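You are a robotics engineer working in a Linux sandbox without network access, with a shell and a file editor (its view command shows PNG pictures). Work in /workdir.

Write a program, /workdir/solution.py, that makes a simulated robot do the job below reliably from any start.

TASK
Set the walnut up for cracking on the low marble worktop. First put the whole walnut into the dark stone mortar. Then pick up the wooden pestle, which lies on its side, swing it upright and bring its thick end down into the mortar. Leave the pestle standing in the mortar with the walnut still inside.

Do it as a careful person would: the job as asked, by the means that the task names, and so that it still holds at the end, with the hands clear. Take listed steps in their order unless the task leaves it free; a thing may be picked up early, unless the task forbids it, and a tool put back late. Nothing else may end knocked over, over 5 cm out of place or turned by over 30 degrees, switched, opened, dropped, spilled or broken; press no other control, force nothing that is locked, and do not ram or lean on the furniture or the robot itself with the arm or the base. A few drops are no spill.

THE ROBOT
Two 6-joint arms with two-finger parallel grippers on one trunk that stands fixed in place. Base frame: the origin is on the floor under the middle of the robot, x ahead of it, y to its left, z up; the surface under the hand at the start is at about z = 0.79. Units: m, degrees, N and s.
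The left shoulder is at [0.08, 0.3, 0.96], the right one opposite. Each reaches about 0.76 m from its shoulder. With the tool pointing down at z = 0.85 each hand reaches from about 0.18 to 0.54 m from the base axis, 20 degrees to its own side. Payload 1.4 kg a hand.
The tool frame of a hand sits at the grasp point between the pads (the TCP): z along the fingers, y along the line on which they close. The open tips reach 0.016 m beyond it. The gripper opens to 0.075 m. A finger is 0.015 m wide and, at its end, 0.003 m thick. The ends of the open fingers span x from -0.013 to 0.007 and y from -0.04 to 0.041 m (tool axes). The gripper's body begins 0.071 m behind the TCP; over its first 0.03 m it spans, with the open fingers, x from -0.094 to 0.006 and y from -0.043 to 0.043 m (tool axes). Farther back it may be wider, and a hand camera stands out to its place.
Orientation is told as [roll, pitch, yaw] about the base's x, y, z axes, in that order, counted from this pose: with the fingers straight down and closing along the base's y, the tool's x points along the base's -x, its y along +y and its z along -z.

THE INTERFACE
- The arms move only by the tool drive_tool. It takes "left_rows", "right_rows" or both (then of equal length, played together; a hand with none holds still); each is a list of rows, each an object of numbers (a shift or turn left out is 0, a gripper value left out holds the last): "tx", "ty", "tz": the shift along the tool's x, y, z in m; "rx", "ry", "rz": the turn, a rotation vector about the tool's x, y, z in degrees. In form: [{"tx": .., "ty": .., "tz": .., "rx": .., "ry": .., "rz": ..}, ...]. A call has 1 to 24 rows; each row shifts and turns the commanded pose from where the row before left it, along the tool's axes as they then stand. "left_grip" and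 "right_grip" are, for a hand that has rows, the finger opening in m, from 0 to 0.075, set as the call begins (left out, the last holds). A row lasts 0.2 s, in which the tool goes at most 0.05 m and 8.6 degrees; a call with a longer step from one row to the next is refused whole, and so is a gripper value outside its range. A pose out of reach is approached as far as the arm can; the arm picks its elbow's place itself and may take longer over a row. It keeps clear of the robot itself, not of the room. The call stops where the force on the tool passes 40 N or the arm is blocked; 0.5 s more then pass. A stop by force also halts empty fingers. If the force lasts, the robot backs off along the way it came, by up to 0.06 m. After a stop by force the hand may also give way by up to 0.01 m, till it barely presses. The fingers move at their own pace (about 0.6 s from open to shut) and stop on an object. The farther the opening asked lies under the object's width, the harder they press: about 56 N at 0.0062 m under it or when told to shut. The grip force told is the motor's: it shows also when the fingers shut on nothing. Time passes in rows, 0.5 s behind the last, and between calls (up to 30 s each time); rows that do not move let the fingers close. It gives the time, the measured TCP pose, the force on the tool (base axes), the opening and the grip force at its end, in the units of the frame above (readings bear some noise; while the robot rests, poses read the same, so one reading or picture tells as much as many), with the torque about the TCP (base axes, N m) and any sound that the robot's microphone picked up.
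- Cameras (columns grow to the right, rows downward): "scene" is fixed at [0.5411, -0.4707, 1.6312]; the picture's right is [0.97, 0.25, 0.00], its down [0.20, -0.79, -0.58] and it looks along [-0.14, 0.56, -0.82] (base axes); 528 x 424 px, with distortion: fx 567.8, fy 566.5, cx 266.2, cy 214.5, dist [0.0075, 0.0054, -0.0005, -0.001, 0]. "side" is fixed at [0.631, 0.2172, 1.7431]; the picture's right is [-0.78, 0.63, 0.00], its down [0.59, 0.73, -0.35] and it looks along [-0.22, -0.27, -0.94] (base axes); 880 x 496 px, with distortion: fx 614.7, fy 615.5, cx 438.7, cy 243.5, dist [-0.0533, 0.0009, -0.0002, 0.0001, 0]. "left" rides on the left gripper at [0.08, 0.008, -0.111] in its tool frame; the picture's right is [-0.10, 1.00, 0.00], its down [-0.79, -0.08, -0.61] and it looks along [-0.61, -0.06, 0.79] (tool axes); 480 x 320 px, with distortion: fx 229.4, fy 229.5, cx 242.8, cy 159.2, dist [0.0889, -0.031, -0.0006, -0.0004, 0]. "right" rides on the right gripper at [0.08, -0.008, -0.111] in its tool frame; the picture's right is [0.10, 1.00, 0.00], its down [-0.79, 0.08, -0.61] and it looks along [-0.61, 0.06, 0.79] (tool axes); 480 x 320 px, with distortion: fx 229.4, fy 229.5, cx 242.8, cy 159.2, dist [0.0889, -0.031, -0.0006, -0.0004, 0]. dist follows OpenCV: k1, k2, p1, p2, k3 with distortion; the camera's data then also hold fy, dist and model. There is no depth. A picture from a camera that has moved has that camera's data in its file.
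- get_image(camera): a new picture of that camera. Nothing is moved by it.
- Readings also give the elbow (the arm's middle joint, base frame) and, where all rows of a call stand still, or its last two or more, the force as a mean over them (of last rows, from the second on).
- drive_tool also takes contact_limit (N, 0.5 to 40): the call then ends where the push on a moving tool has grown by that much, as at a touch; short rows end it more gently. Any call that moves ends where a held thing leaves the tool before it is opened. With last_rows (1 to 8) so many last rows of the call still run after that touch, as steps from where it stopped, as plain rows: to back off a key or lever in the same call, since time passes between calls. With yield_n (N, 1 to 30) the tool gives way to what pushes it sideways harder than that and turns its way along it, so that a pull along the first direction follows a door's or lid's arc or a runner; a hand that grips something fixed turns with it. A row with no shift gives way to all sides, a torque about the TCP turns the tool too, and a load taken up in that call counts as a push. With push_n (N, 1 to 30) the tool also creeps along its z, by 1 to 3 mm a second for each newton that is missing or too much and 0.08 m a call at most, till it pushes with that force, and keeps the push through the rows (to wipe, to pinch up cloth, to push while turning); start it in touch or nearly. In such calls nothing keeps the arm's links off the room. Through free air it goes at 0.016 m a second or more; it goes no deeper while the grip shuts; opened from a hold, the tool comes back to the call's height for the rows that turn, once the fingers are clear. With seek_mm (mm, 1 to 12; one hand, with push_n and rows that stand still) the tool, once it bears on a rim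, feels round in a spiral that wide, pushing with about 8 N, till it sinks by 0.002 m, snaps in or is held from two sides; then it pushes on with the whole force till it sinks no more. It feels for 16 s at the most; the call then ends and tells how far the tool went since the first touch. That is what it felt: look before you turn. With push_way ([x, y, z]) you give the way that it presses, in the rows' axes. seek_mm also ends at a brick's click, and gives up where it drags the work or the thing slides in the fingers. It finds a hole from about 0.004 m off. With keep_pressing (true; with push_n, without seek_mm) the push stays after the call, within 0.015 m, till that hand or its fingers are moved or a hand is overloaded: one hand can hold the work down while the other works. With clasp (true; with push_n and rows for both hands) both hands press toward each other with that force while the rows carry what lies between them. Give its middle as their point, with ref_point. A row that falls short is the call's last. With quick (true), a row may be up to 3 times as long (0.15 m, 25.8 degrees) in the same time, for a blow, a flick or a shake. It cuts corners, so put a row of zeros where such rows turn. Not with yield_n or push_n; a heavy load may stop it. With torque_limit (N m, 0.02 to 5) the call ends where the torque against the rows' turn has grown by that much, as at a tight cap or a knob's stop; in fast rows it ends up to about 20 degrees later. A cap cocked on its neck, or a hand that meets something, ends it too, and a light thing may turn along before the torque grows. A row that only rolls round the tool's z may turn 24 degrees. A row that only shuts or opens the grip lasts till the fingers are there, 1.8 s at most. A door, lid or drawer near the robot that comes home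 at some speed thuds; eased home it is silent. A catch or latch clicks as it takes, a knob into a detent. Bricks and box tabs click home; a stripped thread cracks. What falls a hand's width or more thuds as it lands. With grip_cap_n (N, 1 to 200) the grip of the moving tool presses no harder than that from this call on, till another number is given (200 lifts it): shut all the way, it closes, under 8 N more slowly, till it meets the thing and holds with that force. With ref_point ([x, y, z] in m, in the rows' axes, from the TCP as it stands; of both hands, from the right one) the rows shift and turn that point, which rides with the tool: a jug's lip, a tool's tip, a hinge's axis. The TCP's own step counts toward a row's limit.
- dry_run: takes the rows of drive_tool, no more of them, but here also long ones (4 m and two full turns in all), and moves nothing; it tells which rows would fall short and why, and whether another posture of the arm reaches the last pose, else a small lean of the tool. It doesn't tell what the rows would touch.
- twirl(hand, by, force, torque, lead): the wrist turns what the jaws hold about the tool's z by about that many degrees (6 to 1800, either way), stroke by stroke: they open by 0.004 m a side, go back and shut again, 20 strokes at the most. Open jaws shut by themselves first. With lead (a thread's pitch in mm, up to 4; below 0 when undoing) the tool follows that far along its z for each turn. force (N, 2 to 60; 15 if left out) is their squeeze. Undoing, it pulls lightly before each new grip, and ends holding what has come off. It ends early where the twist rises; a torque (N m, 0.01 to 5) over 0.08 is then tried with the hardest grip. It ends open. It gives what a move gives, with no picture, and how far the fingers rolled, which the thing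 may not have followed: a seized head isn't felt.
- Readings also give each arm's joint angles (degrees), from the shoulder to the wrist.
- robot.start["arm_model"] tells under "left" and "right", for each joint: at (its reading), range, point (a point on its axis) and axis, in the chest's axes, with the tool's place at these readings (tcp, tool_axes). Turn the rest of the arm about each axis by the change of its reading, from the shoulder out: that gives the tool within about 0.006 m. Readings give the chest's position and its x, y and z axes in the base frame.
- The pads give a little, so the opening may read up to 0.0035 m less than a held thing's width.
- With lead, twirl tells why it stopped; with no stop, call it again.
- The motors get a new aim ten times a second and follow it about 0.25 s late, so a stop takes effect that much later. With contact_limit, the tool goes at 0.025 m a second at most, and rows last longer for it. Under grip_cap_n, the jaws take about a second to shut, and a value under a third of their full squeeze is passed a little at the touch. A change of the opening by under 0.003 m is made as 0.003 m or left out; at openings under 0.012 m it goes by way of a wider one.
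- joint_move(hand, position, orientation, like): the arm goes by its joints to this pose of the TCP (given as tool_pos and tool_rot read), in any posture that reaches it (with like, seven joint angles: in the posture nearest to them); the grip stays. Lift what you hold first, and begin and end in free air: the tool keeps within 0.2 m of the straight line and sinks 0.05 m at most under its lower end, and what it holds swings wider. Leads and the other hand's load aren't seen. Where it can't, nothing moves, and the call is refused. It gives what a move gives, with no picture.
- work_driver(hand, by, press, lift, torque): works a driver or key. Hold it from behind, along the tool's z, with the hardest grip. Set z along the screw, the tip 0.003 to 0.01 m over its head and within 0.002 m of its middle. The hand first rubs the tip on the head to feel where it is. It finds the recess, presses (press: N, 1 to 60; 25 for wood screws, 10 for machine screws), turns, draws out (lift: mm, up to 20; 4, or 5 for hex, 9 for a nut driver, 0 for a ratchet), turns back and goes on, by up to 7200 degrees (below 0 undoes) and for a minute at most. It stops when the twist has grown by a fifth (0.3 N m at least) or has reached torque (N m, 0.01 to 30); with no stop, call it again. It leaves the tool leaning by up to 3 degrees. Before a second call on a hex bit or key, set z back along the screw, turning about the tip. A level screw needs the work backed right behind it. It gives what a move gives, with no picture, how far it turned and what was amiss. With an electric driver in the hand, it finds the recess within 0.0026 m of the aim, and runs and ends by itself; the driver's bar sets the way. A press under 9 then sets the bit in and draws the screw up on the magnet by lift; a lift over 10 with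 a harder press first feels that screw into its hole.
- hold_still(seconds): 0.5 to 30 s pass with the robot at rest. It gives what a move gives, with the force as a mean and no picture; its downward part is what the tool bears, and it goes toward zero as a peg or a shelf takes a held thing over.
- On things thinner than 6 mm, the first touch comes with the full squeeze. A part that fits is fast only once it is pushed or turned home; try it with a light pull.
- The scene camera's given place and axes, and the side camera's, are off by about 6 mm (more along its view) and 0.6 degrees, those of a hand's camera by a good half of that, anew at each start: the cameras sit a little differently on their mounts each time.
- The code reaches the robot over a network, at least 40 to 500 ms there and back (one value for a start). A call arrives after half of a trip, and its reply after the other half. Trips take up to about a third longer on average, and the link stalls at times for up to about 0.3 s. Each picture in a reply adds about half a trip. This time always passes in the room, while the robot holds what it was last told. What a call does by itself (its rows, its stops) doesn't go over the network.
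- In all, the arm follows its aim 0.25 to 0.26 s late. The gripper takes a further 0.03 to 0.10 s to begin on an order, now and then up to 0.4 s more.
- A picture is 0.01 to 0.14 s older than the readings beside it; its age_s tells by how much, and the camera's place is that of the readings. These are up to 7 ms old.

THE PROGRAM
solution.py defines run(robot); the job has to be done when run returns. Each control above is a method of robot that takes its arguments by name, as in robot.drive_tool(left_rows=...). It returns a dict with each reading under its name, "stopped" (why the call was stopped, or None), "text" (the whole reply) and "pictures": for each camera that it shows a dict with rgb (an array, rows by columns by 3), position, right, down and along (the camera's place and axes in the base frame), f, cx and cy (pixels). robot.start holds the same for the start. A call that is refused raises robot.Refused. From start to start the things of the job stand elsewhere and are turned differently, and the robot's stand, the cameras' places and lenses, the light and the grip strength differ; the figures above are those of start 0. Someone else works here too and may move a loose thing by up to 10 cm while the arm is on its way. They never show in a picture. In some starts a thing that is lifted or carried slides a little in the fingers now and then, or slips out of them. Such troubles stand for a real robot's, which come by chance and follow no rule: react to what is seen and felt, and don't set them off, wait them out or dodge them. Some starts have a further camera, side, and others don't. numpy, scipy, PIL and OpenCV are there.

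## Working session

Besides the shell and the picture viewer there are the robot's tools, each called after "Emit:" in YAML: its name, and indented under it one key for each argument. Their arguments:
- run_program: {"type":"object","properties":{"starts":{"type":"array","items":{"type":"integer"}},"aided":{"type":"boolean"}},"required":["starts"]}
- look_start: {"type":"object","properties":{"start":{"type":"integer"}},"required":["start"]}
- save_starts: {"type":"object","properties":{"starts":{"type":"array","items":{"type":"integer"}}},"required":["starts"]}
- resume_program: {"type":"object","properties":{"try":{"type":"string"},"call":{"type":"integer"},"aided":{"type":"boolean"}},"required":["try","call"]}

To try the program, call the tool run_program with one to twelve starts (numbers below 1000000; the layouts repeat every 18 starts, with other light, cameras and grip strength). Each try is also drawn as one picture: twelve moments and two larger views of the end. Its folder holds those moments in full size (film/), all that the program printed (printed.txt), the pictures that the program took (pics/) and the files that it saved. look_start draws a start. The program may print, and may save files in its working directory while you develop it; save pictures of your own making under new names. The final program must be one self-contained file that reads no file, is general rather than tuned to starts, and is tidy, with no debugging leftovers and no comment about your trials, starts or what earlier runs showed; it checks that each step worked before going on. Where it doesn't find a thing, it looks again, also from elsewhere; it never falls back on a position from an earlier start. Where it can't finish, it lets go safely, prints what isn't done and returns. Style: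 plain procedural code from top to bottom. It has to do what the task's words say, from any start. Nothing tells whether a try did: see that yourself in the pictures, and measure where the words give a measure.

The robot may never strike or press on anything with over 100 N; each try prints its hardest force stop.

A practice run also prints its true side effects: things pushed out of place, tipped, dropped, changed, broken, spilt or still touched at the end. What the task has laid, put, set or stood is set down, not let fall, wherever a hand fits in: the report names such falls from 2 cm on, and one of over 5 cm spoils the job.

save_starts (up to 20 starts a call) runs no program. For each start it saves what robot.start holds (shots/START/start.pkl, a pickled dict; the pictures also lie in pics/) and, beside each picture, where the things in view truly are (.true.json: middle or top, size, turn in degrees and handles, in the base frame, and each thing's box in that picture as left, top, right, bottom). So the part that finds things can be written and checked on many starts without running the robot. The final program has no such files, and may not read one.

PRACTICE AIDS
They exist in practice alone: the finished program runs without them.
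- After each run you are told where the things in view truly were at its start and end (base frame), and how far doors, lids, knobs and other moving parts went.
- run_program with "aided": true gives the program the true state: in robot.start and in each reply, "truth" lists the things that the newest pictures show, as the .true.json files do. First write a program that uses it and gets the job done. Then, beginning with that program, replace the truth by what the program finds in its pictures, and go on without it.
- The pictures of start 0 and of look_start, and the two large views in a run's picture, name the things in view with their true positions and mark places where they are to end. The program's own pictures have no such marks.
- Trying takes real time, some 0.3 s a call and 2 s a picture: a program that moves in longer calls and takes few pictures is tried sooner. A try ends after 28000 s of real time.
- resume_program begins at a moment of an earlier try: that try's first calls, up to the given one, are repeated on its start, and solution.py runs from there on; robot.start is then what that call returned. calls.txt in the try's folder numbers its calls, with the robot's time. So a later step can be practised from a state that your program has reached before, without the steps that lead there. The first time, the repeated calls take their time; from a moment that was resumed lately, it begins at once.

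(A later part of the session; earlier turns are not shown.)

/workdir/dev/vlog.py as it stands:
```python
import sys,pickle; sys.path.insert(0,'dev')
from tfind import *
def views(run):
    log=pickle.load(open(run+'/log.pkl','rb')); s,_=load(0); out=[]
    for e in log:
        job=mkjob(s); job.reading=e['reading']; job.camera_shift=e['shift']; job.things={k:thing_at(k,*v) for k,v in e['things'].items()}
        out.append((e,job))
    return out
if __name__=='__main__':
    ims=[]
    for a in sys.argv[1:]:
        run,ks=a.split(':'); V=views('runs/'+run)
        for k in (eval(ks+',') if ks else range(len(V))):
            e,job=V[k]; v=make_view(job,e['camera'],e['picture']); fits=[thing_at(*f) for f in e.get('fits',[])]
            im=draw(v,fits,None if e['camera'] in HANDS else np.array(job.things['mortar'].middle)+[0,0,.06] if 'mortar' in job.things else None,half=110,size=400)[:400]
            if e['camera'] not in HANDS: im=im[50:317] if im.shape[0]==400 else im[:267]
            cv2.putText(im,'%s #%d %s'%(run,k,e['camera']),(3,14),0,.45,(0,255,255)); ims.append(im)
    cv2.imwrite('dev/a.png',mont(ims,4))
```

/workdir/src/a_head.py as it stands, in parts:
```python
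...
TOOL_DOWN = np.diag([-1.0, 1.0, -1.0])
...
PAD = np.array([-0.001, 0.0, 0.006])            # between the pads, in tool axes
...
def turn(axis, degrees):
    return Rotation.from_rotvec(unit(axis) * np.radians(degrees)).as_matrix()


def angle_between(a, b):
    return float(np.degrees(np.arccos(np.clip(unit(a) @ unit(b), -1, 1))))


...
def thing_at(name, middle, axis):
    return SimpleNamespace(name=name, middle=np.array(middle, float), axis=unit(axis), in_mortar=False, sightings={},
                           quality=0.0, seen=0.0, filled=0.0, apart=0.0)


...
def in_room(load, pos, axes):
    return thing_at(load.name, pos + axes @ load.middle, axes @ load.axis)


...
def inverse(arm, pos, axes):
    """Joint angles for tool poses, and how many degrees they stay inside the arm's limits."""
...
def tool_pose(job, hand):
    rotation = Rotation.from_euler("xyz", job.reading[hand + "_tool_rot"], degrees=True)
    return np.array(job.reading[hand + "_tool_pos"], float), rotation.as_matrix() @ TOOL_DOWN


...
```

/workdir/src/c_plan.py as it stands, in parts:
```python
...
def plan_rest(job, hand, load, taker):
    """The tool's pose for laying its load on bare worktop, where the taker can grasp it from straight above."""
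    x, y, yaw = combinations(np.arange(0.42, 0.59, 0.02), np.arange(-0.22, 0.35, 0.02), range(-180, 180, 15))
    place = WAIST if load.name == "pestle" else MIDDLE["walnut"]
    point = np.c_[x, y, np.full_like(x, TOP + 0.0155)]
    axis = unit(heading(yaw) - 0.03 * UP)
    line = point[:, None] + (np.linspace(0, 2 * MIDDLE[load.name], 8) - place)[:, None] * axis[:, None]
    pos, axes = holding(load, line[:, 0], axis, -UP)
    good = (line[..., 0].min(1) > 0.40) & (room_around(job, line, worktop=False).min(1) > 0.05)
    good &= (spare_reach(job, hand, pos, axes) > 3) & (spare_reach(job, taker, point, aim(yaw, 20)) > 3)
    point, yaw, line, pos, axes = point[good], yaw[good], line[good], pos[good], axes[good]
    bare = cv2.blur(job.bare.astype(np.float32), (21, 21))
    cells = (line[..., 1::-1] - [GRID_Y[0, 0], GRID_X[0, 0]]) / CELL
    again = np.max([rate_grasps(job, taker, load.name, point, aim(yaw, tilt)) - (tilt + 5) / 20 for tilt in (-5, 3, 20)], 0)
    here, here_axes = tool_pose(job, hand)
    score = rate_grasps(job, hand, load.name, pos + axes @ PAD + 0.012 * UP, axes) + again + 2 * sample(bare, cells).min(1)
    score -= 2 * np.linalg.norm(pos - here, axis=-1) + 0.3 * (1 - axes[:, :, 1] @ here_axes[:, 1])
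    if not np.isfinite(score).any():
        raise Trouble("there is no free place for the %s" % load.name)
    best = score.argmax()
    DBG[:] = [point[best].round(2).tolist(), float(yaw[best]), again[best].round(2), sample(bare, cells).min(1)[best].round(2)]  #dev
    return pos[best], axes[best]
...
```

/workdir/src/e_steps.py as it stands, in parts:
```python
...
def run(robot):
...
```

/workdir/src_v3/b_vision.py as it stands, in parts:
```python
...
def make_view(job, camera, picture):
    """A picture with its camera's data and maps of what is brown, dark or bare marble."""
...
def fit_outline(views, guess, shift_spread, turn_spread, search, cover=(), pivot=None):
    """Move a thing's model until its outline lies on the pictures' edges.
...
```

View /workdir/dev/a.png

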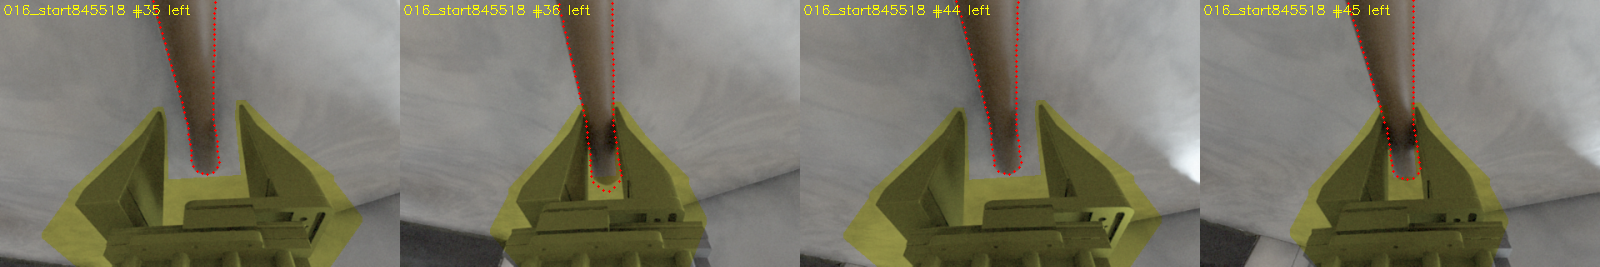

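```bash
cd /workdir && awk '/^release/{n++} n>=2' runs/016_start845518/trace.txt | grep "^    c" | head -7 | cut -c1-130; grep -B5 -A4 "at release" runs/013_start22/trace.txt | grep "^    c" | cut -c1-130; python3 - <<'E'
import sys; sys.path.insert(0,'dev')
from vlog import *
V=views('runs/016_start845518'); e,job=V[13]; arm=job.arms['right']; print(arm.ranges.tolist(),arm.upper,arm.fore,arm.crook, e['reading']['right_joint angles'])
for p,r in (([0.716, 0.0249, 0.945],[-0.5, -79.8, 26.6]),([0.7355, 0.0297, 0.926],[1.1, -80.5, 24.9]),([0.7423,0.0317,0.9168],[0,-80,26.6]),([0.7463, 0.033, 0.9452],[2.5, -83.6, 23.6]),([0.7158, 0.017, 0.8966],[-0.4, -73.6, 26.2])):
    R=Rotation.from_euler('xyz',r,degrees=True).as_matrix()@TOOL_DOWN; q,s=inverse(arm,np.array(p),R); print(p,q.round(1),s.round(1))
E
grep -h "^\[" runs/01[0-6]*/trace.txt | sed 's/np.float32//g; s/[()]//g; s/[][]//g' | awk -F, '{b=$1+0.1;a=$2; if($3>b){b=$3;a=$4}; if($5>b){b=$5;a=$6}; if(b>0.55) print int(a/3)*3}' | sort -n | uniq -c | tr '\n' ';'
```

```text
    c35 t48 r n9  -> [0.7217, 0.0148, 0.951] [-0.1, -80.2, 25.4] gap 0.0329 F[-14.7, -6.4, -0.1] 
    c39 t52 r n3  -> [0.7295, 0.0193, 0.9316] [-0.1, -79.9, 25.4] gap 0.0329 F[-6.2, -2.9, 0.1] 
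    c40 t53 r n2  -> [0.7373, 0.0234, 0.9253] [-0.5, -80.1, 26.0] gap 0.0329 F[-16.8, -7.0, 1.6] 
    c41 t54 r n2  -> [0.7426, 0.0275, 0.9245] [-0.1, -81.0, 25.6] gap 0.0329 F[-14.5, -7.7, 1.4] 
    c42 t56 r n4 {'right_grip': 0.043, 'grip_cap_n': 200} -> [0.7429, 0.0275, 0.9259] [-0.2, -81.0, 25.7] gap 0.0429 F[-8.5, -5.5,
    c43 t58 r n5  -> [0.7202, 0.0166, 0.9341] [0.2, -77.1, 25.4] gap 0.0429 F[10.3, 6.0, -1.1] 
    c44 t62 r n17  -> [0.4107, -0.3005, 0.9423] [0.0, -11.1, 0.4] gap 0.0429 F[4.9, 0.6, 0.9] 
    c25 t34 l n4  -> [0.7307, 0.0332, 0.9257] [-0.2, -69.6, -21.7] gap 0.0281 F[-14.2, 5.6, -0.1] 
    c26 t36 l n2  -> [0.738, 0.0297, 0.9194] [-0.2, -70.0, -21.6] gap 0.0281 F[-12.3, 4.1, -0.7] 
    c27 t37 l n2  -> [0.7438, 0.0267, 0.912] [-0.2, -70.0, -21.6] gap 0.0281 F[-9.4, 3.3, -0.1] 
    c29 t39 l n4 {'left_grip': 0.038, 'grip_cap_n': 200} -> [0.744, 0.0268, 0.9135] [-0.2, -70.0, -21.6] gap 0.0382 F[-7.5, 2.8, 0
    c30 t41 l n6  -> [0.7217, 0.035, 0.9434] [-0.2, -69.1, -21.6] gap 0.0382 F[10.4, -4.6, 0.3] 
    c31 t45 l n16  -> [0.4076, 0.2993, 0.9467] [0.6, -10.9, -0.4] gap 0.0382 F[7.2, -1.3, 1.4] 
[[-88.0, 118.0], [2.0, 175.0], [-88.0, 88.0], [-88.0, 88.0], [-118.0, 118.0]] 0.2639921589744665 0.2522816085250766 13.757995667757541 [26.4, 63.2, 0.0, 51.6, -14.6, 90.3, 0.0]
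[0.716, 0.0249, 0.945] [ 26.5  63.2  51.5 -14.5  -0.4  -0. ] 27.8
[0.7355, 0.0297, 0.926] [ 26.   72.3  38.5 -11.3  -0.    0.2] 12.0
[0.7423, 0.0317, 0.9168] [25.8 77.6 29.6 -7.1  0.8 -0.1] 4.9
[0.7463, 0.033, 0.9452] [25.8 76.5 28.6 -8.7  0.3  0.2] 4.3
[0.7158, 0.017, 0.8966] [25.8 67.5 48.7 -9.8 -0.1 -0.1] 23.8
    100 0;      1 3;      2 12;      1 15;
```

```bash
cd /workdir && cat > dev/t16.py <<'E'
import sys,glob,re; sys.path.insert(0,'dev')
from vlog import *
from multiprocessing import Pool
def one(run):
    L=open(run+'/trace.txt').read().split('\n'); V=None; out=[]
    for i,l in enumerate(L):
        m=re.match(r'held #(\d+) pestle',l)
        if not m: continue
        V=V or views(run); e,job=V[int(m.group(1))]; hand=e['camera']
        a,b=[np.array(x.split(),float) for x in re.findall(r'\[([^\]]*)\]',L[i+1])[:2]]
        load=thing_at('pestle',a,b); pos,axes=tool_pose(job,hand); view=make_view(job,hand,e['picture']); res=[]
        for d in (0,4,-4,-15,-30):
            sw=turn([0,1,0],d); g=thing_at('pestle',PAD+sw@(load.middle-PAD),sw@load.axis)
            f=fit_outline([view],in_room(g,pos,axes),axes@np.diag([.004,.001,.003]),axes@np.diag([.01,5,1]),.008)
            res.append((round(float(f.quality),2),round(angle_between(f.axis,axes@load.axis))))
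        out.append((run[5:],int(m.group(1)),res))
    return out
if __name__=='__main__':
    R=sum(Pool(2).map(one,sorted(r[:-8] for r in glob.glob('runs/01[0-6]*/log.pkl'))),[])
    print(len(R))
    for r in R:
        if max(q for q,a in r[2] if a<6)<max(q for q,a in r[2]) and max(r[2])[0]>.55: print(r)
E
python3 dev/t16.py
```

```text
113
('014_start40001', 17, [(0.8, 0), (0.75, 2), (0.8, 2), (0.81, 6), (0.13, 30)])
('015_start40008', 44, [(0.33, 0), (0.16, 5), (0.3, 4), (0.38, 15), (0.59, 30)])
('016_start7342', 22, [(0.39, 0), (0.36, 3), (0.74, 5), (0.77, 14), (0.28, 30)])
('016_start845518', 36, [(0.5, 0), (0.41, 4), (0.75, 5), (0.82, 14), (0.53, 30)])
```

```bash
cd /workdir; ls; ls src dev; wc -l src/*.py; cat dev/build.sh; cat src/a_head.py
```

```text
dev
pics
runs
shots
solution.py
src
src_v1
src_v2
src_v3
start0
dev:
__pycache__
a.png
b.png
build.sh
bx.sh
c.png
cal.py
crop.py
dbg.py
exp1.py
exp_head.py
grip.py
kin.py
maps.py
mont.py
o1.txt
o2.txt
p.png
prof.py
rep.py
s.png
stats.py
sum.sh
t10.py
t11.py
t12.py
t13.py
t14.py
t15.py
t16.py
t2.py
t3.py
t4.py
t5.py
t6.py
t7.py
t8.py
t9.py
tfind.py
tplan.py
tr.sh
util.py
vlog.py

src:
a_head.py
b_vision.py
c_plan.py
d_move.py
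e_steps.py
  246 src/a_head.py
  395 src/b_vision.py
  240 src/c_plan.py
  105 src/d_move.py
  442 src/e_steps.py
 1428 total
cd /workdir; (cat src/a_head.py src/b_vision.py src/c_plan.py src/d_move.py src/e_steps.py; echo "FLAGS='$*'"; cat dev/dbg.py) > solution.py; python3 -c "import ast;ast.parse(open('solution.py').read())"
"""Put the walnut into the mortar, then stand the pestle in it, thick end down.

Things are found by their colour and outline, first in the fixed cameras and then
closely in the camera of the working hand.  Hand poses are chosen by searching for
reach and clearance.  Lengths are in m, angles in degrees, forces in N.
"""
import contextlib
import itertools
from types import SimpleNamespace

import cv2
import numpy as np
from scipy.ndimage import map_coordinates
from scipy.spatial import cKDTree
from scipy.spatial.transform import Rotation

HANDS = ("left", "right")
UP = np.array([0.0, 0.0, 1.0])
TOOL_DOWN = np.diag([-1.0, 1.0, -1.0])
TOP = 0.79                      # height of the worktop
OPEN = 0.075                    # widest finger opening

# Round things as (place along the axis, radius), the pestle from its thick end.
MORTAR = np.array([(0, .0414), (.008, .041), (.022, .035), (.035, .042), (.066, .058), (.11, .063), (.116, .0615)])
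MORTAR_HOLLOW = np.array([(.116, .055), (.07, .050), (.045, .036), (.0305, .026), (.0305, 0)])
PESTLE = np.array([(0, .008), (.013, .018), (.045, .0145), (.128, .010), (.183, .0128), (.195, .006)])
WALNUT = np.array([(.0175 * (1 - np.cos(a)), .0153 * np.sin(a)) for a in np.linspace(0.15, np.pi - 0.15, 11)])
PROFILES = {"mortar": MORTAR, "pestle": PESTLE, "walnut": WALNUT}
MIDDLE = {"mortar": 0.058, "pestle": 0.0975, "walnut": 0.0175}      # along the axis
REST_HEIGHT = {"mortar": 0.058, "pestle": 0.0165, "walnut": 0.0155}  # of the middle
# Corners of a finger's outline in its camera, from the outer side round the tip, off the pad's face.
FINGER_EDGE = np.array([(.006, .0218, -.045), (.004, .0088, -.0083), (.0064, .0027, .0146), (.0064, 0, .0146),
                        (-.0036, 0, .0146), (-.0325, 0, -.016)])
RIM = TOP + MORTAR[-1, 0]
FLOOR = TOP + MORTAR_HOLLOW[-1, 0]
WAIST = 0.128                   # the pestle's thinnest place

PAD = np.array([-0.001, 0.0, 0.006])            # between the pads, in tool axes
EYE = np.array([0.08, 0.0, -0.111])             # the hand's camera, in tool axes
OPENING = {"walnut": 0.065, "pestle": 0.06}
GRIP = 30
SAGS = (0.01, -0.005, 0.025)    # guesses at how much lower than read the held pestle hangs
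LOOKOUTS = ((.5, -.15), (.5, .15), (.68, -.15), (.68, .15), (.55, -.4), (.5, .33))
# The pestle's way into the mortar: how far its foot is off the middle, how high over the floor, and its lean.
OVER, ENTERED, AT_WALL, DOWN, LEANED = (0.018, 0.135, 0), (0.02, 0.07, 0), (0.028, 0.04, 0), (0.017, 0, 0), (0.017, 0, 17)


class Trouble(Exception):
    """A step did not work."""


class Lost(Trouble):
    """A thing is nowhere to be seen."""


# ---------------------------------------------------------------- geometry

def unit(v):
    v = np.asarray(v, float)
    return v / np.maximum(np.linalg.norm(v, axis=-1, keepdims=True), 1e-12)


def turn(axis, degrees):
    return Rotation.from_rotvec(unit(axis) * np.radians(degrees)).as_matrix()


def angle_between(a, b):
    return float(np.degrees(np.arccos(np.clip(unit(a) @ unit(b), -1, 1))))


def heading(degrees):
    a = np.radians(degrees)
    return np.stack([np.cos(a), np.sin(a), np.zeros_like(a)], -1)


def aim(azimuth, pitch, roll=0.0):
    """Tool axes with the fingers raised by pitch from straight down towards azimuth."""
    angles = np.stack(np.broadcast_arrays(azimuth, np.negative(pitch), roll), -1)
    return Rotation.from_euler("ZYZ", angles, degrees=True).as_matrix() @ TOOL_DOWN


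def leaning(degrees, towards):
    """The upward direction, tipped by so many degrees towards a level direction."""
    a = np.radians(degrees)[..., None]
    return np.cos(a) * UP + np.sin(a) * towards


def combinations(*values):
    return np.array(list(itertools.product(*values)), float).T


def thing_at(name, middle, axis):
    return SimpleNamespace(name=name, middle=np.array(middle, float), axis=unit(axis), in_mortar=False, sightings={},
                           quality=0.0, seen=0.0, filled=0.0, apart=0.0)


def in_tool(thing, pos, axes):
    return thing_at(thing.name, axes.T @ (thing.middle - pos), axes.T @ thing.axis)


def in_room(load, pos, axes):
    return thing_at(load.name, pos + axes @ load.middle, axes @ load.axis)


def resting(name, x, y, yaw=0.0):
    axis = {"mortar": UP, "walnut": heading(yaw), "pestle": heading(yaw) - 0.03 * UP}[name]
    return thing_at(name, [x, y, TOP + REST_HEIGHT[name]], axis)


def along_axis(thing, place):
    """The point of a thing's axis at this place of its profile."""
    return thing.middle + np.multiply.outer(np.asarray(place) - MIDDLE[thing.name], thing.axis)


def surface_rings(thing, count=48):
    profile = PROFILES[thing.name]
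    place = np.unique(np.r_[profile[:, 0], np.arange(profile[0, 0], profile[-1, 0], 0.006)])
    radius = np.interp(place, *profile.T)
    u = unit(np.cross(thing.axis, np.eye(3)[np.abs(thing.axis).argmin()]))
    a = np.linspace(0, 2 * np.pi, count, endpoint=False)[:, None]
    circle = np.cos(a) * u + np.sin(a) * np.cross(thing.axis, u)
    return along_axis(thing, place)[:, None] + radius[:, None, None] * circle


# ---------------------------------------------------------------- the arms

def arm_geometry(start, hand):
    """Link lengths and joint ranges, from the robot's own description of the arm."""
    model = start["arm_model"][hand]
    point, tcp = np.array(model["point"]), np.array(model["tcp"])
    axes = np.array(model["tool_axes"]).T
    roll_axis, swing_axis = np.array(model["axis"][6]), np.array(model["axis"][5])
    wrist = point[5] + swing_axis * ((point[6] - point[5]) @ swing_axis)
    wrist_in_tool = axes.T @ (point[6] + roll_axis * ((wrist - point[6]) @ roll_axis) - tcp)
    upper, fore = point[3] - point[1], point[4] - point[3]
    crook = model["at"][3] - angle_between(upper, fore)
    ranges = np.array(model["range"])[[1, 3, 4, 5, 6]] - np.array([0, 0, 0, 90, 0])[:, None]
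    return SimpleNamespace(
        base=np.array(start["chest position"]) + [point[0, 0], point[0, 1], point[1, 2]],
        offset=np.linalg.norm((point[1] - point[0])[:2]), upper=np.linalg.norm(upper), fore=np.linalg.norm(fore),
        link=np.linalg.norm(wrist - point[4]), wrist=wrist_in_tool, crook=crook, ranges=ranges)


def inverse(arm, pos, axes):
    """Joint angles for tool poses, and how many degrees they stay inside the arm's limits."""
    wrist = pos + axes @ arm.wrist - arm.base
    azimuth = np.degrees(np.arctan2(wrist[..., 1], wrist[..., 0]))
    out, side = heading(azimuth), heading(azimuth + 90)
    x, y, z = axes[..., 0], axes[..., 1], axes[..., 2]
    pitch = np.arctan2((z * out).sum(-1), -z[..., 2])
    swing = np.degrees(np.arcsin(np.clip((z * side).sum(-1), -1, 1)))
    back = -np.cos(pitch)[..., None] * out - np.sin(pitch)[..., None] * UP
    roll = np.degrees(np.arctan2(-(back * y).sum(-1), (back * x).sum(-1)))
    far = np.hypot(wrist[..., 0], wrist[..., 1]) - arm.offset - arm.link * np.sin(pitch)
    high = wrist[..., 2] + arm.link * np.cos(pitch)
    span = np.hypot(far, high)
    bend = np.arccos(np.clip((span ** 2 - arm.upper ** 2 - arm.fore ** 2) / (2 * arm.upper * arm.fore), -1, 1))
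    shoulder = np.degrees(np.arctan2(far, high) - np.arctan2(arm.fore * np.sin(bend), arm.upper + arm.fore * np.cos(bend)))
    elbow = np.degrees(bend) + arm.crook
    joints = np.stack([azimuth, shoulder, elbow, 180 - np.degrees(pitch) - shoulder - elbow, swing, roll], -1)
    spare = np.minimum(joints[..., 1:] - arm.ranges[:, 0], arm.ranges[:, 1] - joints[..., 1:]).min(-1)
    return joints, np.minimum(spare, 1000 * (arm.upper + arm.fore - span))   # 1 mm of stretch counts as a degree


def forward(arm, joints):
    """Tool poses for joint angles, and balls (middle, radius) that cover the arm's links."""
    azimuth, shoulder, elbow, flex, swing, roll = np.moveaxis(joints, -1, 0)
    out = heading(azimuth)
    a = arm.base + arm.offset * out
    b = a + arm.upper * leaning(shoulder, out)
    c = b + arm.fore * leaning(shoulder + elbow - arm.crook, out)
    total = shoulder + elbow + flex
    wrist = c + arm.link * leaning(total, out)
    angles = np.stack([azimuth, total - 180, swing, -roll], -1).reshape(-1, 4)
    axes = (Rotation.from_euler("ZYX", angles[:, :3], degrees=True)
            * Rotation.from_euler("Z", angles[:, 3:], degrees=True)).as_matrix() @ TOOL_DOWN
    axes = axes.reshape(joints.shape[:-1] + (3, 3))
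    middles = [a + (b - a) * k / 5 for k in range(5)] + [b + (c - b) * k / 5 for k in range(6)]
    middles += [wrist, wrist + 0.05 * leaning(total - 90, out) - 0.02 * leaning(total, out)]
    return wrist - axes @ arm.wrist, axes, np.stack(middles, -2), np.full(len(middles), 0.045)


def finger_section(z, gap, side):
    """The four corners of a finger's cross-section at this place of the tool's z."""
    back = np.interp(z, [-.057, -.045, -.016, .016], [-.094, -.066, -.034, -.005])
    thick = np.interp(z, [-.057, -.045, -.008, .016], [.029, .022, .009, .003])
    return [(x, side * (gap / 2 + y), z) for x in (back, 0.007) for y in (0, thick)]


def hand_balls(hand, gap):
    """Points of the fingers and balls that cover the gripper and its camera, in tool axes."""
    points = []
    for z, side in itertools.product(np.r_[np.linspace(0.016, -0.057, 11), -0.071], (-1, 1)):
        _, back, _, front = np.array(finger_section(z, gap, side))
        points += [(*p, 0.0) for p in (back, (back + front) / 2, front)]
    points += [(x, y, -0.08, 0.012) for x in (-0.084, -0.044, -0.004) for y in (-0.036, 0, 0.036)]
    points += [(-0.044, 0, z, 0.032) for z in (-0.105, -0.135)]
    side = 0.008 if hand == "left" else -0.008
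    points += [(x, side, -0.114, 0.008) for x in np.arange(-0.01, 0.07, 0.015)] + [(0.086, side, -0.118, 0.019)]
    points = np.array(points)
    return points[:, :3], points[:, 3]


def mortar_field():
    """Signed distance to the mortar's wall on a millimetre grid of height and radius."""
    solid = np.zeros((400, 300), np.uint8)
    outline = np.vstack([[(0, 0)], MORTAR, MORTAR_HOLLOW])
    cv2.fillPoly(solid, [np.round(outline[:, ::-1] * 1000).astype(np.int32)], 1)
    outside = cv2.distanceTransform(1 - solid, cv2.DIST_L2, cv2.DIST_MASK_PRECISE)
    inside = cv2.distanceTransform(solid, cv2.DIST_L2, cv2.DIST_MASK_PRECISE)
    return (outside - inside) / 1000


MORTAR_FIELD = mortar_field()


def mortar_distance(mortar, points):
    radius = np.linalg.norm(points[..., :2] - mortar.middle[:2], axis=-1)
    row = np.clip(np.rint((points[..., 2] - TOP) * 1000), 0, 399).astype(int)
    return MORTAR_FIELD[row, np.clip(np.rint(radius * 1000), 0, 299).astype(int)]


def pestle_distance(pestle, points):
    place = np.clip((points - pestle.middle) @ pestle.axis + MIDDLE["pestle"], 0.01, 0.185)
    return np.linalg.norm(points - along_axis(pestle, place), axis=-1) - np.interp(place, *PESTLE.T)


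def tool_pose(job, hand):
    rotation = Rotation.from_euler("xyz", job.reading[hand + "_tool_rot"], degrees=True)
    return np.array(job.reading[hand + "_tool_pos"], float), rotation.as_matrix() @ TOOL_DOWN


def other(hand):
    return HANDS[hand == "left"]


def finger_gap(job, hand):
    return job.reading[hand + "_finger_gap"]


def robot_balls(job, hand):
    """Balls that cover one arm and its hand as they stand now."""
    pos, axes = tool_pose(job, hand)
    _, _, links, link_radii = forward(job.arms[hand], inverse(job.arms[hand], pos, axes)[0])
    points, radii = hand_balls(hand, finger_gap(job, hand))
    return np.vstack([links, pos + points @ axes.T]), np.r_[link_radii, radii]
```

```bash
cd /workdir; cat src/b_vision.py
```

```text
# ---------------------------------------------------------------- seeing

CELL = 0.004
GRID_X, GRID_Y = np.meshgrid(np.arange(0.20, 1.0, CELL), np.arange(-0.66, 0.52, CELL), indexing="ij")


def project(view, points):
    """Pixels of points, and their distance along the camera's view."""
    q = (np.asarray(points, float) - view.position) @ view.axes.T
    depth = np.maximum(q[..., 2], 1e-3)
    x, y = np.clip(q[..., 0] / depth, -1.6, 1.6), np.clip(q[..., 1] / depth, -1.6, 1.6)
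    k1, k2, p1, p2, k3 = view.dist
    r2 = x * x + y * y
    near = np.minimum(r2, 2.0)
    gain = 1 + near * (k1 + near * (k2 + near * k3))
    u = x * gain + 2 * p1 * x * y + p2 * (r2 + 2 * x * x)
    v = y * gain + p1 * (r2 + 2 * y * y) + 2 * p2 * x * y
    return np.stack([view.f * u + view.cx, view.fy * v + view.cy], -1), q[..., 2]


def sample(image, pixels, outside=0.0):
    return map_coordinates(image, [pixels[..., 1], pixels[..., 0]], order=1, cval=outside)


def from_above(view, image, height):
    """A picture redrawn on the grid of the level plane at this height over the worktop."""
    pixels, depth = project(view, np.stack([GRID_X, GRID_Y, np.full_like(GRID_X, TOP + height)], -1))
    return (sample(image, pixels) * (depth > 0.02)).astype(np.float32)


def fill_hull(mask, pixels):
    cv2.fillConvexPoly(mask, cv2.convexHull(np.round(pixels.reshape(-1, 2) * 8).astype(np.int32)), 1, shift=3)


def hide_robot(job, view):
    """Mark the pixels that the robot itself may cover."""
    hidden = np.zeros(view.rgb.shape[:2], np.uint8)
    for hand in HANDS:
        if hand == view.camera:
            pos, axes = tool_pose(job, hand)
            gap = finger_gap(job, hand)
            parts = [[finger_section(z, gap, side) for z in ends]
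                     for side in (-1, 1) for ends in ((0.016, -0.025), (-0.025, -0.057))]
            parts.append([finger_section(z, gap, side) for side in (-1, 1) for z in (-0.054, -0.075)])
            for part in parts:
                fill_hull(hidden, project(view, pos + np.reshape(part, (-1, 3)) @ axes.T)[0])
            hidden = cv2.dilate(hidden, np.ones((7, 7), np.uint8))
        else:
            middles, radii = robot_balls(job, hand)
            pixels, depth = project(view, middles)
            for pixel, distance, radius in zip(pixels, depth, radii):
                if distance > 0.08:
                    cv2.circle(hidden, (int(pixel[0]), int(pixel[1])), int(view.f * (0.8 * radius + 0.011) / distance), 1, -1)
    view.free = (1 - hidden).astype(np.float32)


def make_view(job, camera, picture):
    """A picture with its camera's data and maps of what is brown, dark or bare marble."""
    view = SimpleNamespace(
        camera=camera, rgb=np.asarray(picture["rgb"], np.float32), position=np.array(picture["position"], float),
        axes=np.array([picture["right"], picture["down"], picture["along"]], float),
        f=picture["f"], fy=picture.get("fy", picture["f"]), cx=picture["cx"], cy=picture["cy"],
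        dist=np.r_[picture.get("dist", []), np.zeros(5)][:5], pivot=None, mortar=None)
    if camera in HANDS:
        view.pivot, axes = tool_pose(job, camera)
        view.position += axes @ job.camera_shift[camera]
    hide_robot(job, view)

    # The marble is grey: its colour gives the white balance and the level of light.
    smooth = cv2.GaussianBlur(view.rgb, (0, 0), 1.0)
    pixels, depth = project(view, np.stack([GRID_X, GRID_Y, np.full_like(GRID_X, TOP)], -1))
    worktop = (GRID_X > 0.39) & (GRID_X < 0.95) & (GRID_Y < 0.42) & (depth > 0.02) & (sample(view.free, pixels) > 0.99)
    columns, rows = np.round(pixels[worktop]).astype(int).T
    colours = smooth[rows, columns] if len(rows) > 50 else smooth.reshape(-1, 3)[::7]
    marble = np.median(colours[colours.sum(1) >= np.percentile(colours.sum(1), 40)], axis=0) + 1e-3
    red, green, blue = np.moveaxis(smooth / marble, -1, 0)
    view.balanced = cv2.GaussianBlur(view.rgb, (0, 0), 0.7) / marble
    view.light = (red + green + blue) / 3
    redness = (red - green) / (3 * view.light + 0.12)
    warmth = (red - blue) / (3 * view.light + 0.12)
    view.red = np.clip((redness - 0.10) / 0.04, 0, 1)
    view.brown = np.clip((redness - 0.042) / 0.03, 0, 1) * np.clip((warmth - 0.08) / 0.05, 0, 1)
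    view.dark = np.clip((0.56 - view.light) / 0.2, 0, 1) * (1 - view.brown)
    view.marble = np.clip((0.11 - np.abs(warmth)) / 0.05, 0, 1) * np.clip((view.light - 0.22) / 0.12, 0, 1)
    if camera not in HANDS:
        job.bare |= from_above(view, view.marble * view.free, 0.0) > 0.7
    return view


def look(job, camera):
    return make_view(job, camera, job.robot.get_image(camera=camera)["pictures"][camera])


def silhouette(view, thing):
    mask = np.zeros(view.free.shape, np.uint8)
    pixels, depth = project(view, surface_rings(thing, 24))
    for k in range(len(pixels) - 1):
        if depth[k:k + 2].min() > 0.01:
            fill_hull(mask, pixels[k:k + 2])
    return mask


def covered(view, things, margin=1):
    """The pixels that these things cover, widened by a square of so many pixels."""
    mask = sum((silhouette(view, thing) for thing in things), np.zeros(view.free.shape, np.uint8))
    return cv2.dilate(mask, np.ones((margin, margin), np.uint8)) > 0


def outline_points(view, thing):
    """Points of a thing's surface that make its outline in the picture, with the outward normals there."""
    rings = surface_rings(thing, 72 if thing.name == "mortar" else 36)
    pixels, depth = project(view, rings)
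    if depth.min() < 0.015:
        keep = depth.min(1) > 0.015
        rings, pixels = rings[keep], pixels[keep]
    if len(rings) < 2:
        return np.zeros((0, 3)), np.zeros((0, 2)), np.zeros((0, 2))
    flat = pixels.reshape(-1, 2)
    zoom = 480 / np.ptp(flat, axis=0).max()
    corner = flat.min(0) - 4 / zoom
    canvas = np.zeros((492, 492), np.uint8)
    for k in range(len(pixels) - 1):
        fill_hull(canvas, (pixels[k:k + 2] - corner) * zoom)
    contour = max(cv2.findContours(canvas, cv2.RETR_EXTERNAL, cv2.CHAIN_APPROX_NONE)[0], key=len)[:, 0] / zoom + corner
    tangent = unit(np.roll(contour, -8, 0) - np.roll(contour, 8, 0))
    step = max(1, len(contour) // 140)
    contour, normals = contour[::step], np.c_[-tangent[::step, 1], tangent[::step, 0]]
    return rings.reshape(-1, 3)[cKDTree(flat).query(contour)[1]], contour, normals


def find_edges(view, name, contour, normals, reach, free):
    """Along each normal, the offset of the best edge from the thing's colour to its background."""
    offsets = np.linspace(-reach - 1, reach + 1, int(min(4 * reach + 5, 61)))
    spots = contour[:, None] + offsets[:, None] * normals[:, None]
    red, green, blue = np.moveaxis(view.balanced, -1, 0)
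    features = {"mortar": [(green + blue) / 2], "walnut": [blue - 0.6 * red],
                "pestle": [blue - 0.6 * red - 0.12 * view.brown, 0.6 * (blue - red) - 0.06 * view.brown]}[name]
    across = max(1.0, offsets[1] - offsets[0]) * normals[:, None]
    rise = np.max([sample(feature, spots + across, np.nan) - sample(feature, spots - across, np.nan) for feature in features], 0)
    inner = sample(view.brown, spots - 2.5 * across)
    rise = rise * (1 - inner if name == "mortar" else 0.25 + 0.75 * inner)
    usable = np.isfinite(rise) & (sample(free, spots + 2 * across) > 0.99) & (sample(free, spots - 2 * across) > 0.99)
    rise = np.where(usable, rise, 0.0)
    best = np.clip((rise * np.exp(-0.3 * (offsets / reach) ** 2)).argmax(1), 1, len(offsets) - 2)
    before, peak, after = (rise[np.arange(len(best)), best + k] for k in (-1, 0, 1))
    between = np.clip(0.5 * (before - after) / np.minimum(before - 2 * peak + after, -1e-6), -0.5, 0.5)
    visible = usable[:, len(offsets) // 2]
    return offsets[best] + between * (offsets[1] - offsets[0]), np.clip(peak / 0.06, 0, 1) * visible, visible


def measure_outline(view, free, thing, search):
    """Compare a thing's outline with the picture, seeking the edges so far from it."""
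    points, contour, normals = outline_points(view, thing)
    per_metre = view.f / max(np.linalg.norm(thing.middle - view.position), 0.05)
    close = max(1.2, 0.0015 * per_metre)
    reach = max(2 * close, search * per_metre)
    offset, strength, visible = find_edges(view, thing.name, contour, normals, reach, free)
    return SimpleNamespace(view=view, free=free, points=points, contour=contour, normals=normals, per_metre=per_metre,
                           offset=offset, strength=strength, visible=visible,
                           close=np.full(len(points), close), reach=np.full(len(points), reach))


def rate_fit(thing, outlines):
    """Note how much of a fitted thing is seen, lies on edges, has its colour and has marble round it."""
    agree, visible, apart, coloured, area = [], [], [], 0, 0
    for outline in outlines:
        view = outline.view
        agree += list(outline.strength * (np.abs(outline.offset) < outline.close))
        visible += list(outline.visible)
        rim = outline.contour + outline.normals * max(3.0, 0.005 * outline.per_metre)
        apart += list(sample(view.marble, rim) * outline.visible)
        mask = silhouette(view, thing)
        margin = np.ones((2 * int(0.008 * outline.per_metre) + 1,) * 2, np.uint8)
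        inside, around = mask * outline.free, (cv2.dilate(mask, margin) - mask) * outline.free
        coloured += (inside * (1 - view.brown if thing.name == "mortar" else view.brown)).sum()
        area += inside.sum() + (thing.name != "mortar") * (around * view.brown).sum()
    thing.seen = sum(visible) / max(len(visible), 1)
    thing.quality = sum(agree) / max(sum(visible), 0.3 * len(visible), 1)
    thing.filled = coloured / max(area, 1)
    thing.apart = sum(apart) / max(sum(visible), 1)


def fit_outline(views, guess, shift_spread, turn_spread, search, cover=(), pivot=None):
    """Move a thing's model until its outline lies on the pictures' edges.

    The spreads tell how far it may be shifted and turned, as 3 x 3 matrices whose columns are
    one standard deviation each.  It tilts about the pivot, if one is given, or else about its middle.
    """
    masks = [view.free * ~covered(view, cover, 5) for view in views]
    spread = np.zeros((6, 6))
    spread[:3, :3], spread[3:, 3:] = shift_spread, np.radians(turn_spread)

    def placed(state):
        change = spread @ state
        middle = guess.middle + change[:3]
        if pivot is not None:
            middle = pivot + Rotation.from_rotvec(change[3:] * [1, 1, 0]).apply(middle - pivot)
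        return middle, Rotation.from_rotvec(change[3:])

    state = np.zeros(6)
    for share in (1, 1, 0.6, 0.4, 0.2, 0.1, 0, 0):
        middle, rotation = placed(state)
        thing = thing_at(guess.name, middle, rotation.apply(guess.axis))
        outlines = [measure_outline(view, free, thing, share * search) for view, free in zip(views, masks)]
        offset, strength, close, reach = (np.concatenate([getattr(outline, name) for outline in outlines])
                                          for name in ("offset", "strength", "close", "reach"))
        slopes = []
        for nudge in np.eye(6) * 0.01:
            moved, turned = placed(state + nudge)
            change = (turned * rotation.inv()).as_matrix()
            slopes.append(np.concatenate([
                ((project(o.view, moved + (o.points - middle) @ change.T)[0] - project(o.view, o.points)[0]) * o.normals).sum(1)
                for o in outlines]) / 0.01)
        slopes, step = np.array(slopes).T, np.zeros(6)
        for scale in (reach, reach / 2, reach / 3, reach / 4):
            weight = strength / (1 + ((offset - slopes @ step) / scale) ** 2) ** 2 / (2 * np.maximum(close, reach / 4)) ** 2
            step = np.linalg.solve(slopes.T @ (slopes * weight[:, None]) + np.eye(6), slopes.T @ (weight * offset) - state)
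        state = state + step
    rate_fit(thing, outlines)
    thing.strain = np.linalg.norm(state)  #dev
    return thing


def fit_resting(view, guess, search, cover=()):
    """Fit a thing that stands on the worktop; a hand's camera may be tilted from where it is read."""
    tilt = 0.3 if view.pivot is None else 3.0
    yaw = {"mortar": 0.01, "pestle": 15.0, "walnut": 60.0}[guess.name]
    return fit_outline([view], guess, np.diag([0.03, 0.03, 0.004]), np.diag([tilt, tilt, yaw]), search, cover, view.pivot)


def aligned(views, mortar):
    """The views that show the mortar, their cameras set right by where it is known to stand."""
    result = []
    for view in views:
        seen = view.mortar if view.camera in HANDS else mortar.sightings.get(view.camera)
        if seen is not None:
            view = SimpleNamespace(**vars(view))
            rotation = Rotation.align_vectors([UP], [seen.axis])[0].as_matrix()
            view.position, view.axes = mortar.middle + rotation @ (view.position - seen.middle), view.axes @ rotation.T
            result.append(view)
    return result


def share_under(evidence, free, kernel):
    """How much of a template's visible part shows the evidence, at every cell of the grid."""
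    kernel = kernel.astype(np.float32) / kernel.sum()
    seen = cv2.filter2D(free, -1, kernel, borderType=cv2.BORDER_CONSTANT)
    return cv2.filter2D(evidence, -1, kernel, borderType=cv2.BORDER_CONSTANT) / np.maximum(seen, 0.5)


def candidates(view, name, allowed, cover):
    """The places on the worktop where the colours best match a thing's template."""
    free = view.free * ~covered(view, cover)
    dx, dy = np.mgrid[-30:31, -30:31] * CELL
    radius = np.hypot(dx, dy)
    colour = (view.dark if name == "mortar" else view.brown) * free
    if name == "mortar":
        layers = [(from_above(view, colour, h), from_above(view, free, h), r) for h, r in MORTAR[[0, 4, 6]]]
        scores = [sum(share_under(e, f, radius < r) - share_under(e, f, np.abs(radius - r - 0.014) < 0.008)
                      for e, f, r in layers) / 2]
        yaws = [0.0]
    else:
        evidence, seen = from_above(view, colour, 0.016), from_above(view, free, 0.016)
        if name == "walnut":
            templates, yaws = [(radius < 0.014, np.abs(radius - 0.032) < 0.007)], [0.0]
        else:
            templates, yaws = [], np.arange(0, 180, 7.5)
            for c, s, _ in heading(yaws):
                off = np.hypot(np.maximum(np.abs(c * dx + s * dy) - 0.083, 0), c * dy - s * dx)
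                templates.append((off < 0.011, np.abs(off - 0.029) < 0.007))
        scores = [share_under(evidence, seen, core) - 1.5 * share_under(evidence, seen, halo) for core, halo in templates]
    scores = np.array(scores)
    best, found = np.where(allowed, scores.max(0), 0), []
    while len(found) < 4 and best.max() > 0.2:
        cell = np.unravel_index(best.argmax(), best.shape)
        found.append((GRID_X[cell], GRID_Y[cell], yaws[scores[:, cell[0], cell[1]].argmax()]))
        best[np.hypot(GRID_X - GRID_X[cell], GRID_Y - GRID_Y[cell]) < 0.04] = 0
    return found


def certainty(fit):
    return fit.quality * fit.filled ** 2 * fit.apart * fit.seen ** 0.5


def find_in_view(view, name, near=None, within=0.2, cover=()):
    """Find a thing that rests on the worktop in one picture; None if it does not show."""
    allowed = (GRID_X > 0.27) & (GRID_X < 0.92) & (GRID_Y > -0.58) & (GRID_Y < 0.45)
    if near is not None:
        allowed &= np.hypot(GRID_X - near[0], GRID_Y - near[1]) < within
    fits = []
    for x, y, yaw in candidates(view, name, allowed, cover):
        for flip in {"mortar": (0,), "walnut": (0, 90), "pestle": (0, 180)}[name]:
            fit = fit_resting(view, resting(name, x, y, yaw + flip), 0.012 if name == "walnut" else 0.02, cover)
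            DEBUG_FITS.append(fit)  #dev
            if fit.quality > 0.45 and fit.seen > 0.3 and fit.filled > 0.6 and fit.apart > 0.45:
                fits.append(fit)
    return max(fits, key=certainty, default=None)
DEBUG_FITS=[]  #dev


def find_walnut_in_mortar(view, mortar, cover=()):
    """The walnut on the mortar's floor, seen through its opening; None if it does not show."""
    opening = np.zeros(view.free.shape, np.uint8)
    ring = along_axis(mortar, MORTAR[-1, 0]) + 0.053 * heading(np.arange(0, 360, 10))
    fill_hull(opening, project(view, ring)[0])
    rows, columns = np.nonzero(opening * view.free * ~covered(view, cover, 5))
    x, y = combinations(*[np.arange(-0.021, 0.022, 0.003)] * 2)
    places = np.c_[x, y, np.zeros_like(x)][np.hypot(x, y) < 0.022] + along_axis(mortar, FLOOR - TOP + REST_HEIGHT["walnut"])
    pixels, depth = project(view, places)
    radius = 0.016 * view.f / depth
    disc = np.hypot(columns - pixels[:, :1], rows - pixels[:, 1:]) < radius[:, None]
    red = view.red[rows, columns]
    shared = disc @ red
    overlap = shared / np.maximum(disc.sum(1) + red.sum() - shared, 1)
    best = overlap.argmax()
    walnut = thing_at("walnut", places[best], heading(0.0))
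    walnut.quality, walnut.seen = overlap[best], shared[best] / (np.pi * radius[best] ** 2)
    return walnut if walnut.quality > 0.35 and walnut.seen > 0.08 else None


def poses_in_mortar():
    """Ways in which the pestle can rest in the mortar or across its rim: its thick end, from the floor's middle, and its axis."""
    side, lean, aside = combinations(range(0, 360, 6), range(2, 60, 3), (-0.012, 0, 0.012))
    height = np.interp(lean, (38, 58), (0, 0.04))
    ahead = np.minimum(0.055 - 0.012 / np.cos(np.radians(lean)) - (RIM - FLOOR - height) * np.tan(np.radians(lean)), 0.02)
    across = combinations(range(0, 360, 10), [90], np.arange(-0.04, 0.041, 0.01), [RIM - FLOOR + 0.014], np.arange(-0.13, -0.04, 0.015))
    side, lean, aside, height, ahead = np.c_[[side, lean, aside, height, ahead], across]
    return ahead[:, None] * heading(side) + aside[:, None] * heading(side + 90) + height[:, None] * UP, leaning(lean, heading(side))


def find_pestle_in_mortar(views, mortar):
    """The pestle as it rests in or on the mortar; None if it does not show there.

    It has to show both above the rim and against the mortar itself.
    """
    foot, axis = poses_in_mortar()
    foot = foot + (FLOOR - TOP - MIDDLE["mortar"]) * UP
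    line = foot[:, None] + np.linspace(0.02, 0.187, 14)[:, None] * axis[:, None]
    below_rim = np.maximum(MORTAR[-1, 0] - MIDDLE["mortar"] - line[..., 2], 0)
    evidence, weight = np.zeros((2, 2, len(foot)))
    for view in views:
        ray = unit(mortar.middle - view.position)
        across = unit(np.cross(axis, ray))[:, None]
        beyond = line[:, -1:] + 0.008 * axis[:, None] + 0.014 * np.cross(ray, across)
        halo = np.concatenate([line[:, -5::2] + 0.021 * across, line[:, -5::2] - 0.021 * across, beyond, beyond], 1)
        middle, left, right, halo = (project(view, mortar.middle + points)[0]
                                     for points in (line, line + 0.006 * across, line - 0.006 * across, halo))
        at_rim = line + below_rim[..., None] * ray / ray[2]
        shows = ((below_rim == 0) | (np.linalg.norm(at_rim[..., :2], axis=-1) < 0.05)) * sample(view.free, middle)
        wood = view.brown * (1 - 0.7 * view.red) * np.clip((view.light - 0.1) / 0.1, 0, 1)
        parts = ((wood, below_rim == 0), (view.brown, sample(silhouette(view, mortar).astype(np.float32), middle)))
        for part, (colour, counted) in enumerate(parts):
            colour = cv2.GaussianBlur(colour, (0, 0), 1.0)
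            match = (sample(colour, left) + sample(colour, right)) / 2 - 0.6 * sample(colour, halo).mean(1, keepdims=True)
            evidence[part] += (match * shows * counted).sum(1)
            weight[part] += (shows * counted).sum(1)
    score = evidence / np.maximum(weight, [[5], [2]])
    best = (score[0] + 0.5 * score[1] + 0.15 * axis[:, 2] + 0.01 * evidence.sum(0) / max(len(views), 1)).argmax()
    pestle = thing_at("pestle", mortar.middle + foot[best] + MIDDLE["pestle"] * axis[best], axis[best])
    pestle.quality, pestle.in_mortar = score[:, best].min(), True
    SHOW("standing? %s" % score[:, best].round(2), pestle)  #dev
    return pestle if pestle.quality > 0.55 else None


def finger_outline(gap):
    """Points on the fingers' edges as the hand's camera sees them, and the edges' directions, in tool axes."""
    points, directions = [], []
    for side in (-1, 1):
        corners = (FINGER_EDGE + [0, gap / 2, 0]) * [1, side, 1]
        for a, b, count in zip(corners[:-1], corners[1:], (8, 12, 5, 6, 10)):
            points += [a + (b - a) * (k + 0.5) / count for k in range(count)]
            directions += [unit(b - a) * side] * count
    return np.array(points), np.array(directions)


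def calibrate_camera(job, view):
    """Find how far a hand's camera sits from its given place, from where the fingers show."""
    pos, axes = tool_pose(job, view.camera)
    points, directions = finger_outline(finger_gap(job, view.camera))
    points = pos + points @ axes.T
    tangents = unit(project(view, points + 0.001 * directions @ axes.T)[0] - project(view, points)[0])
    normals = np.c_[-tangents[:, 1], tangents[:, 0]]
    light = np.log(view.balanced.mean(-1) + 0.05)
    shift = np.zeros(3)
    for step, count, blur in ((0.0012, 11, 1.5), (0.0005, 4, 0.8), (0.0002, 3, 0.4)):
        smooth = cv2.GaussianBlur(light, (0, 0), blur)
        steps = np.arange(-count, count + 1) * step
        shifts = shift + combinations(steps, steps, 2.2 * steps).T @ view.axes
        pixels = project(view, points - shifts[:, None])[0]
        rise = sample(smooth, pixels + blur * 2 * normals) - sample(smooth, pixels - blur * 2 * normals)
        scores = np.tanh(np.maximum(rise, -0.5 * rise) / 0.4).mean(1)
        shift = shifts[scores.argmax()]
    return axes.T @ shift, scores.max()
```

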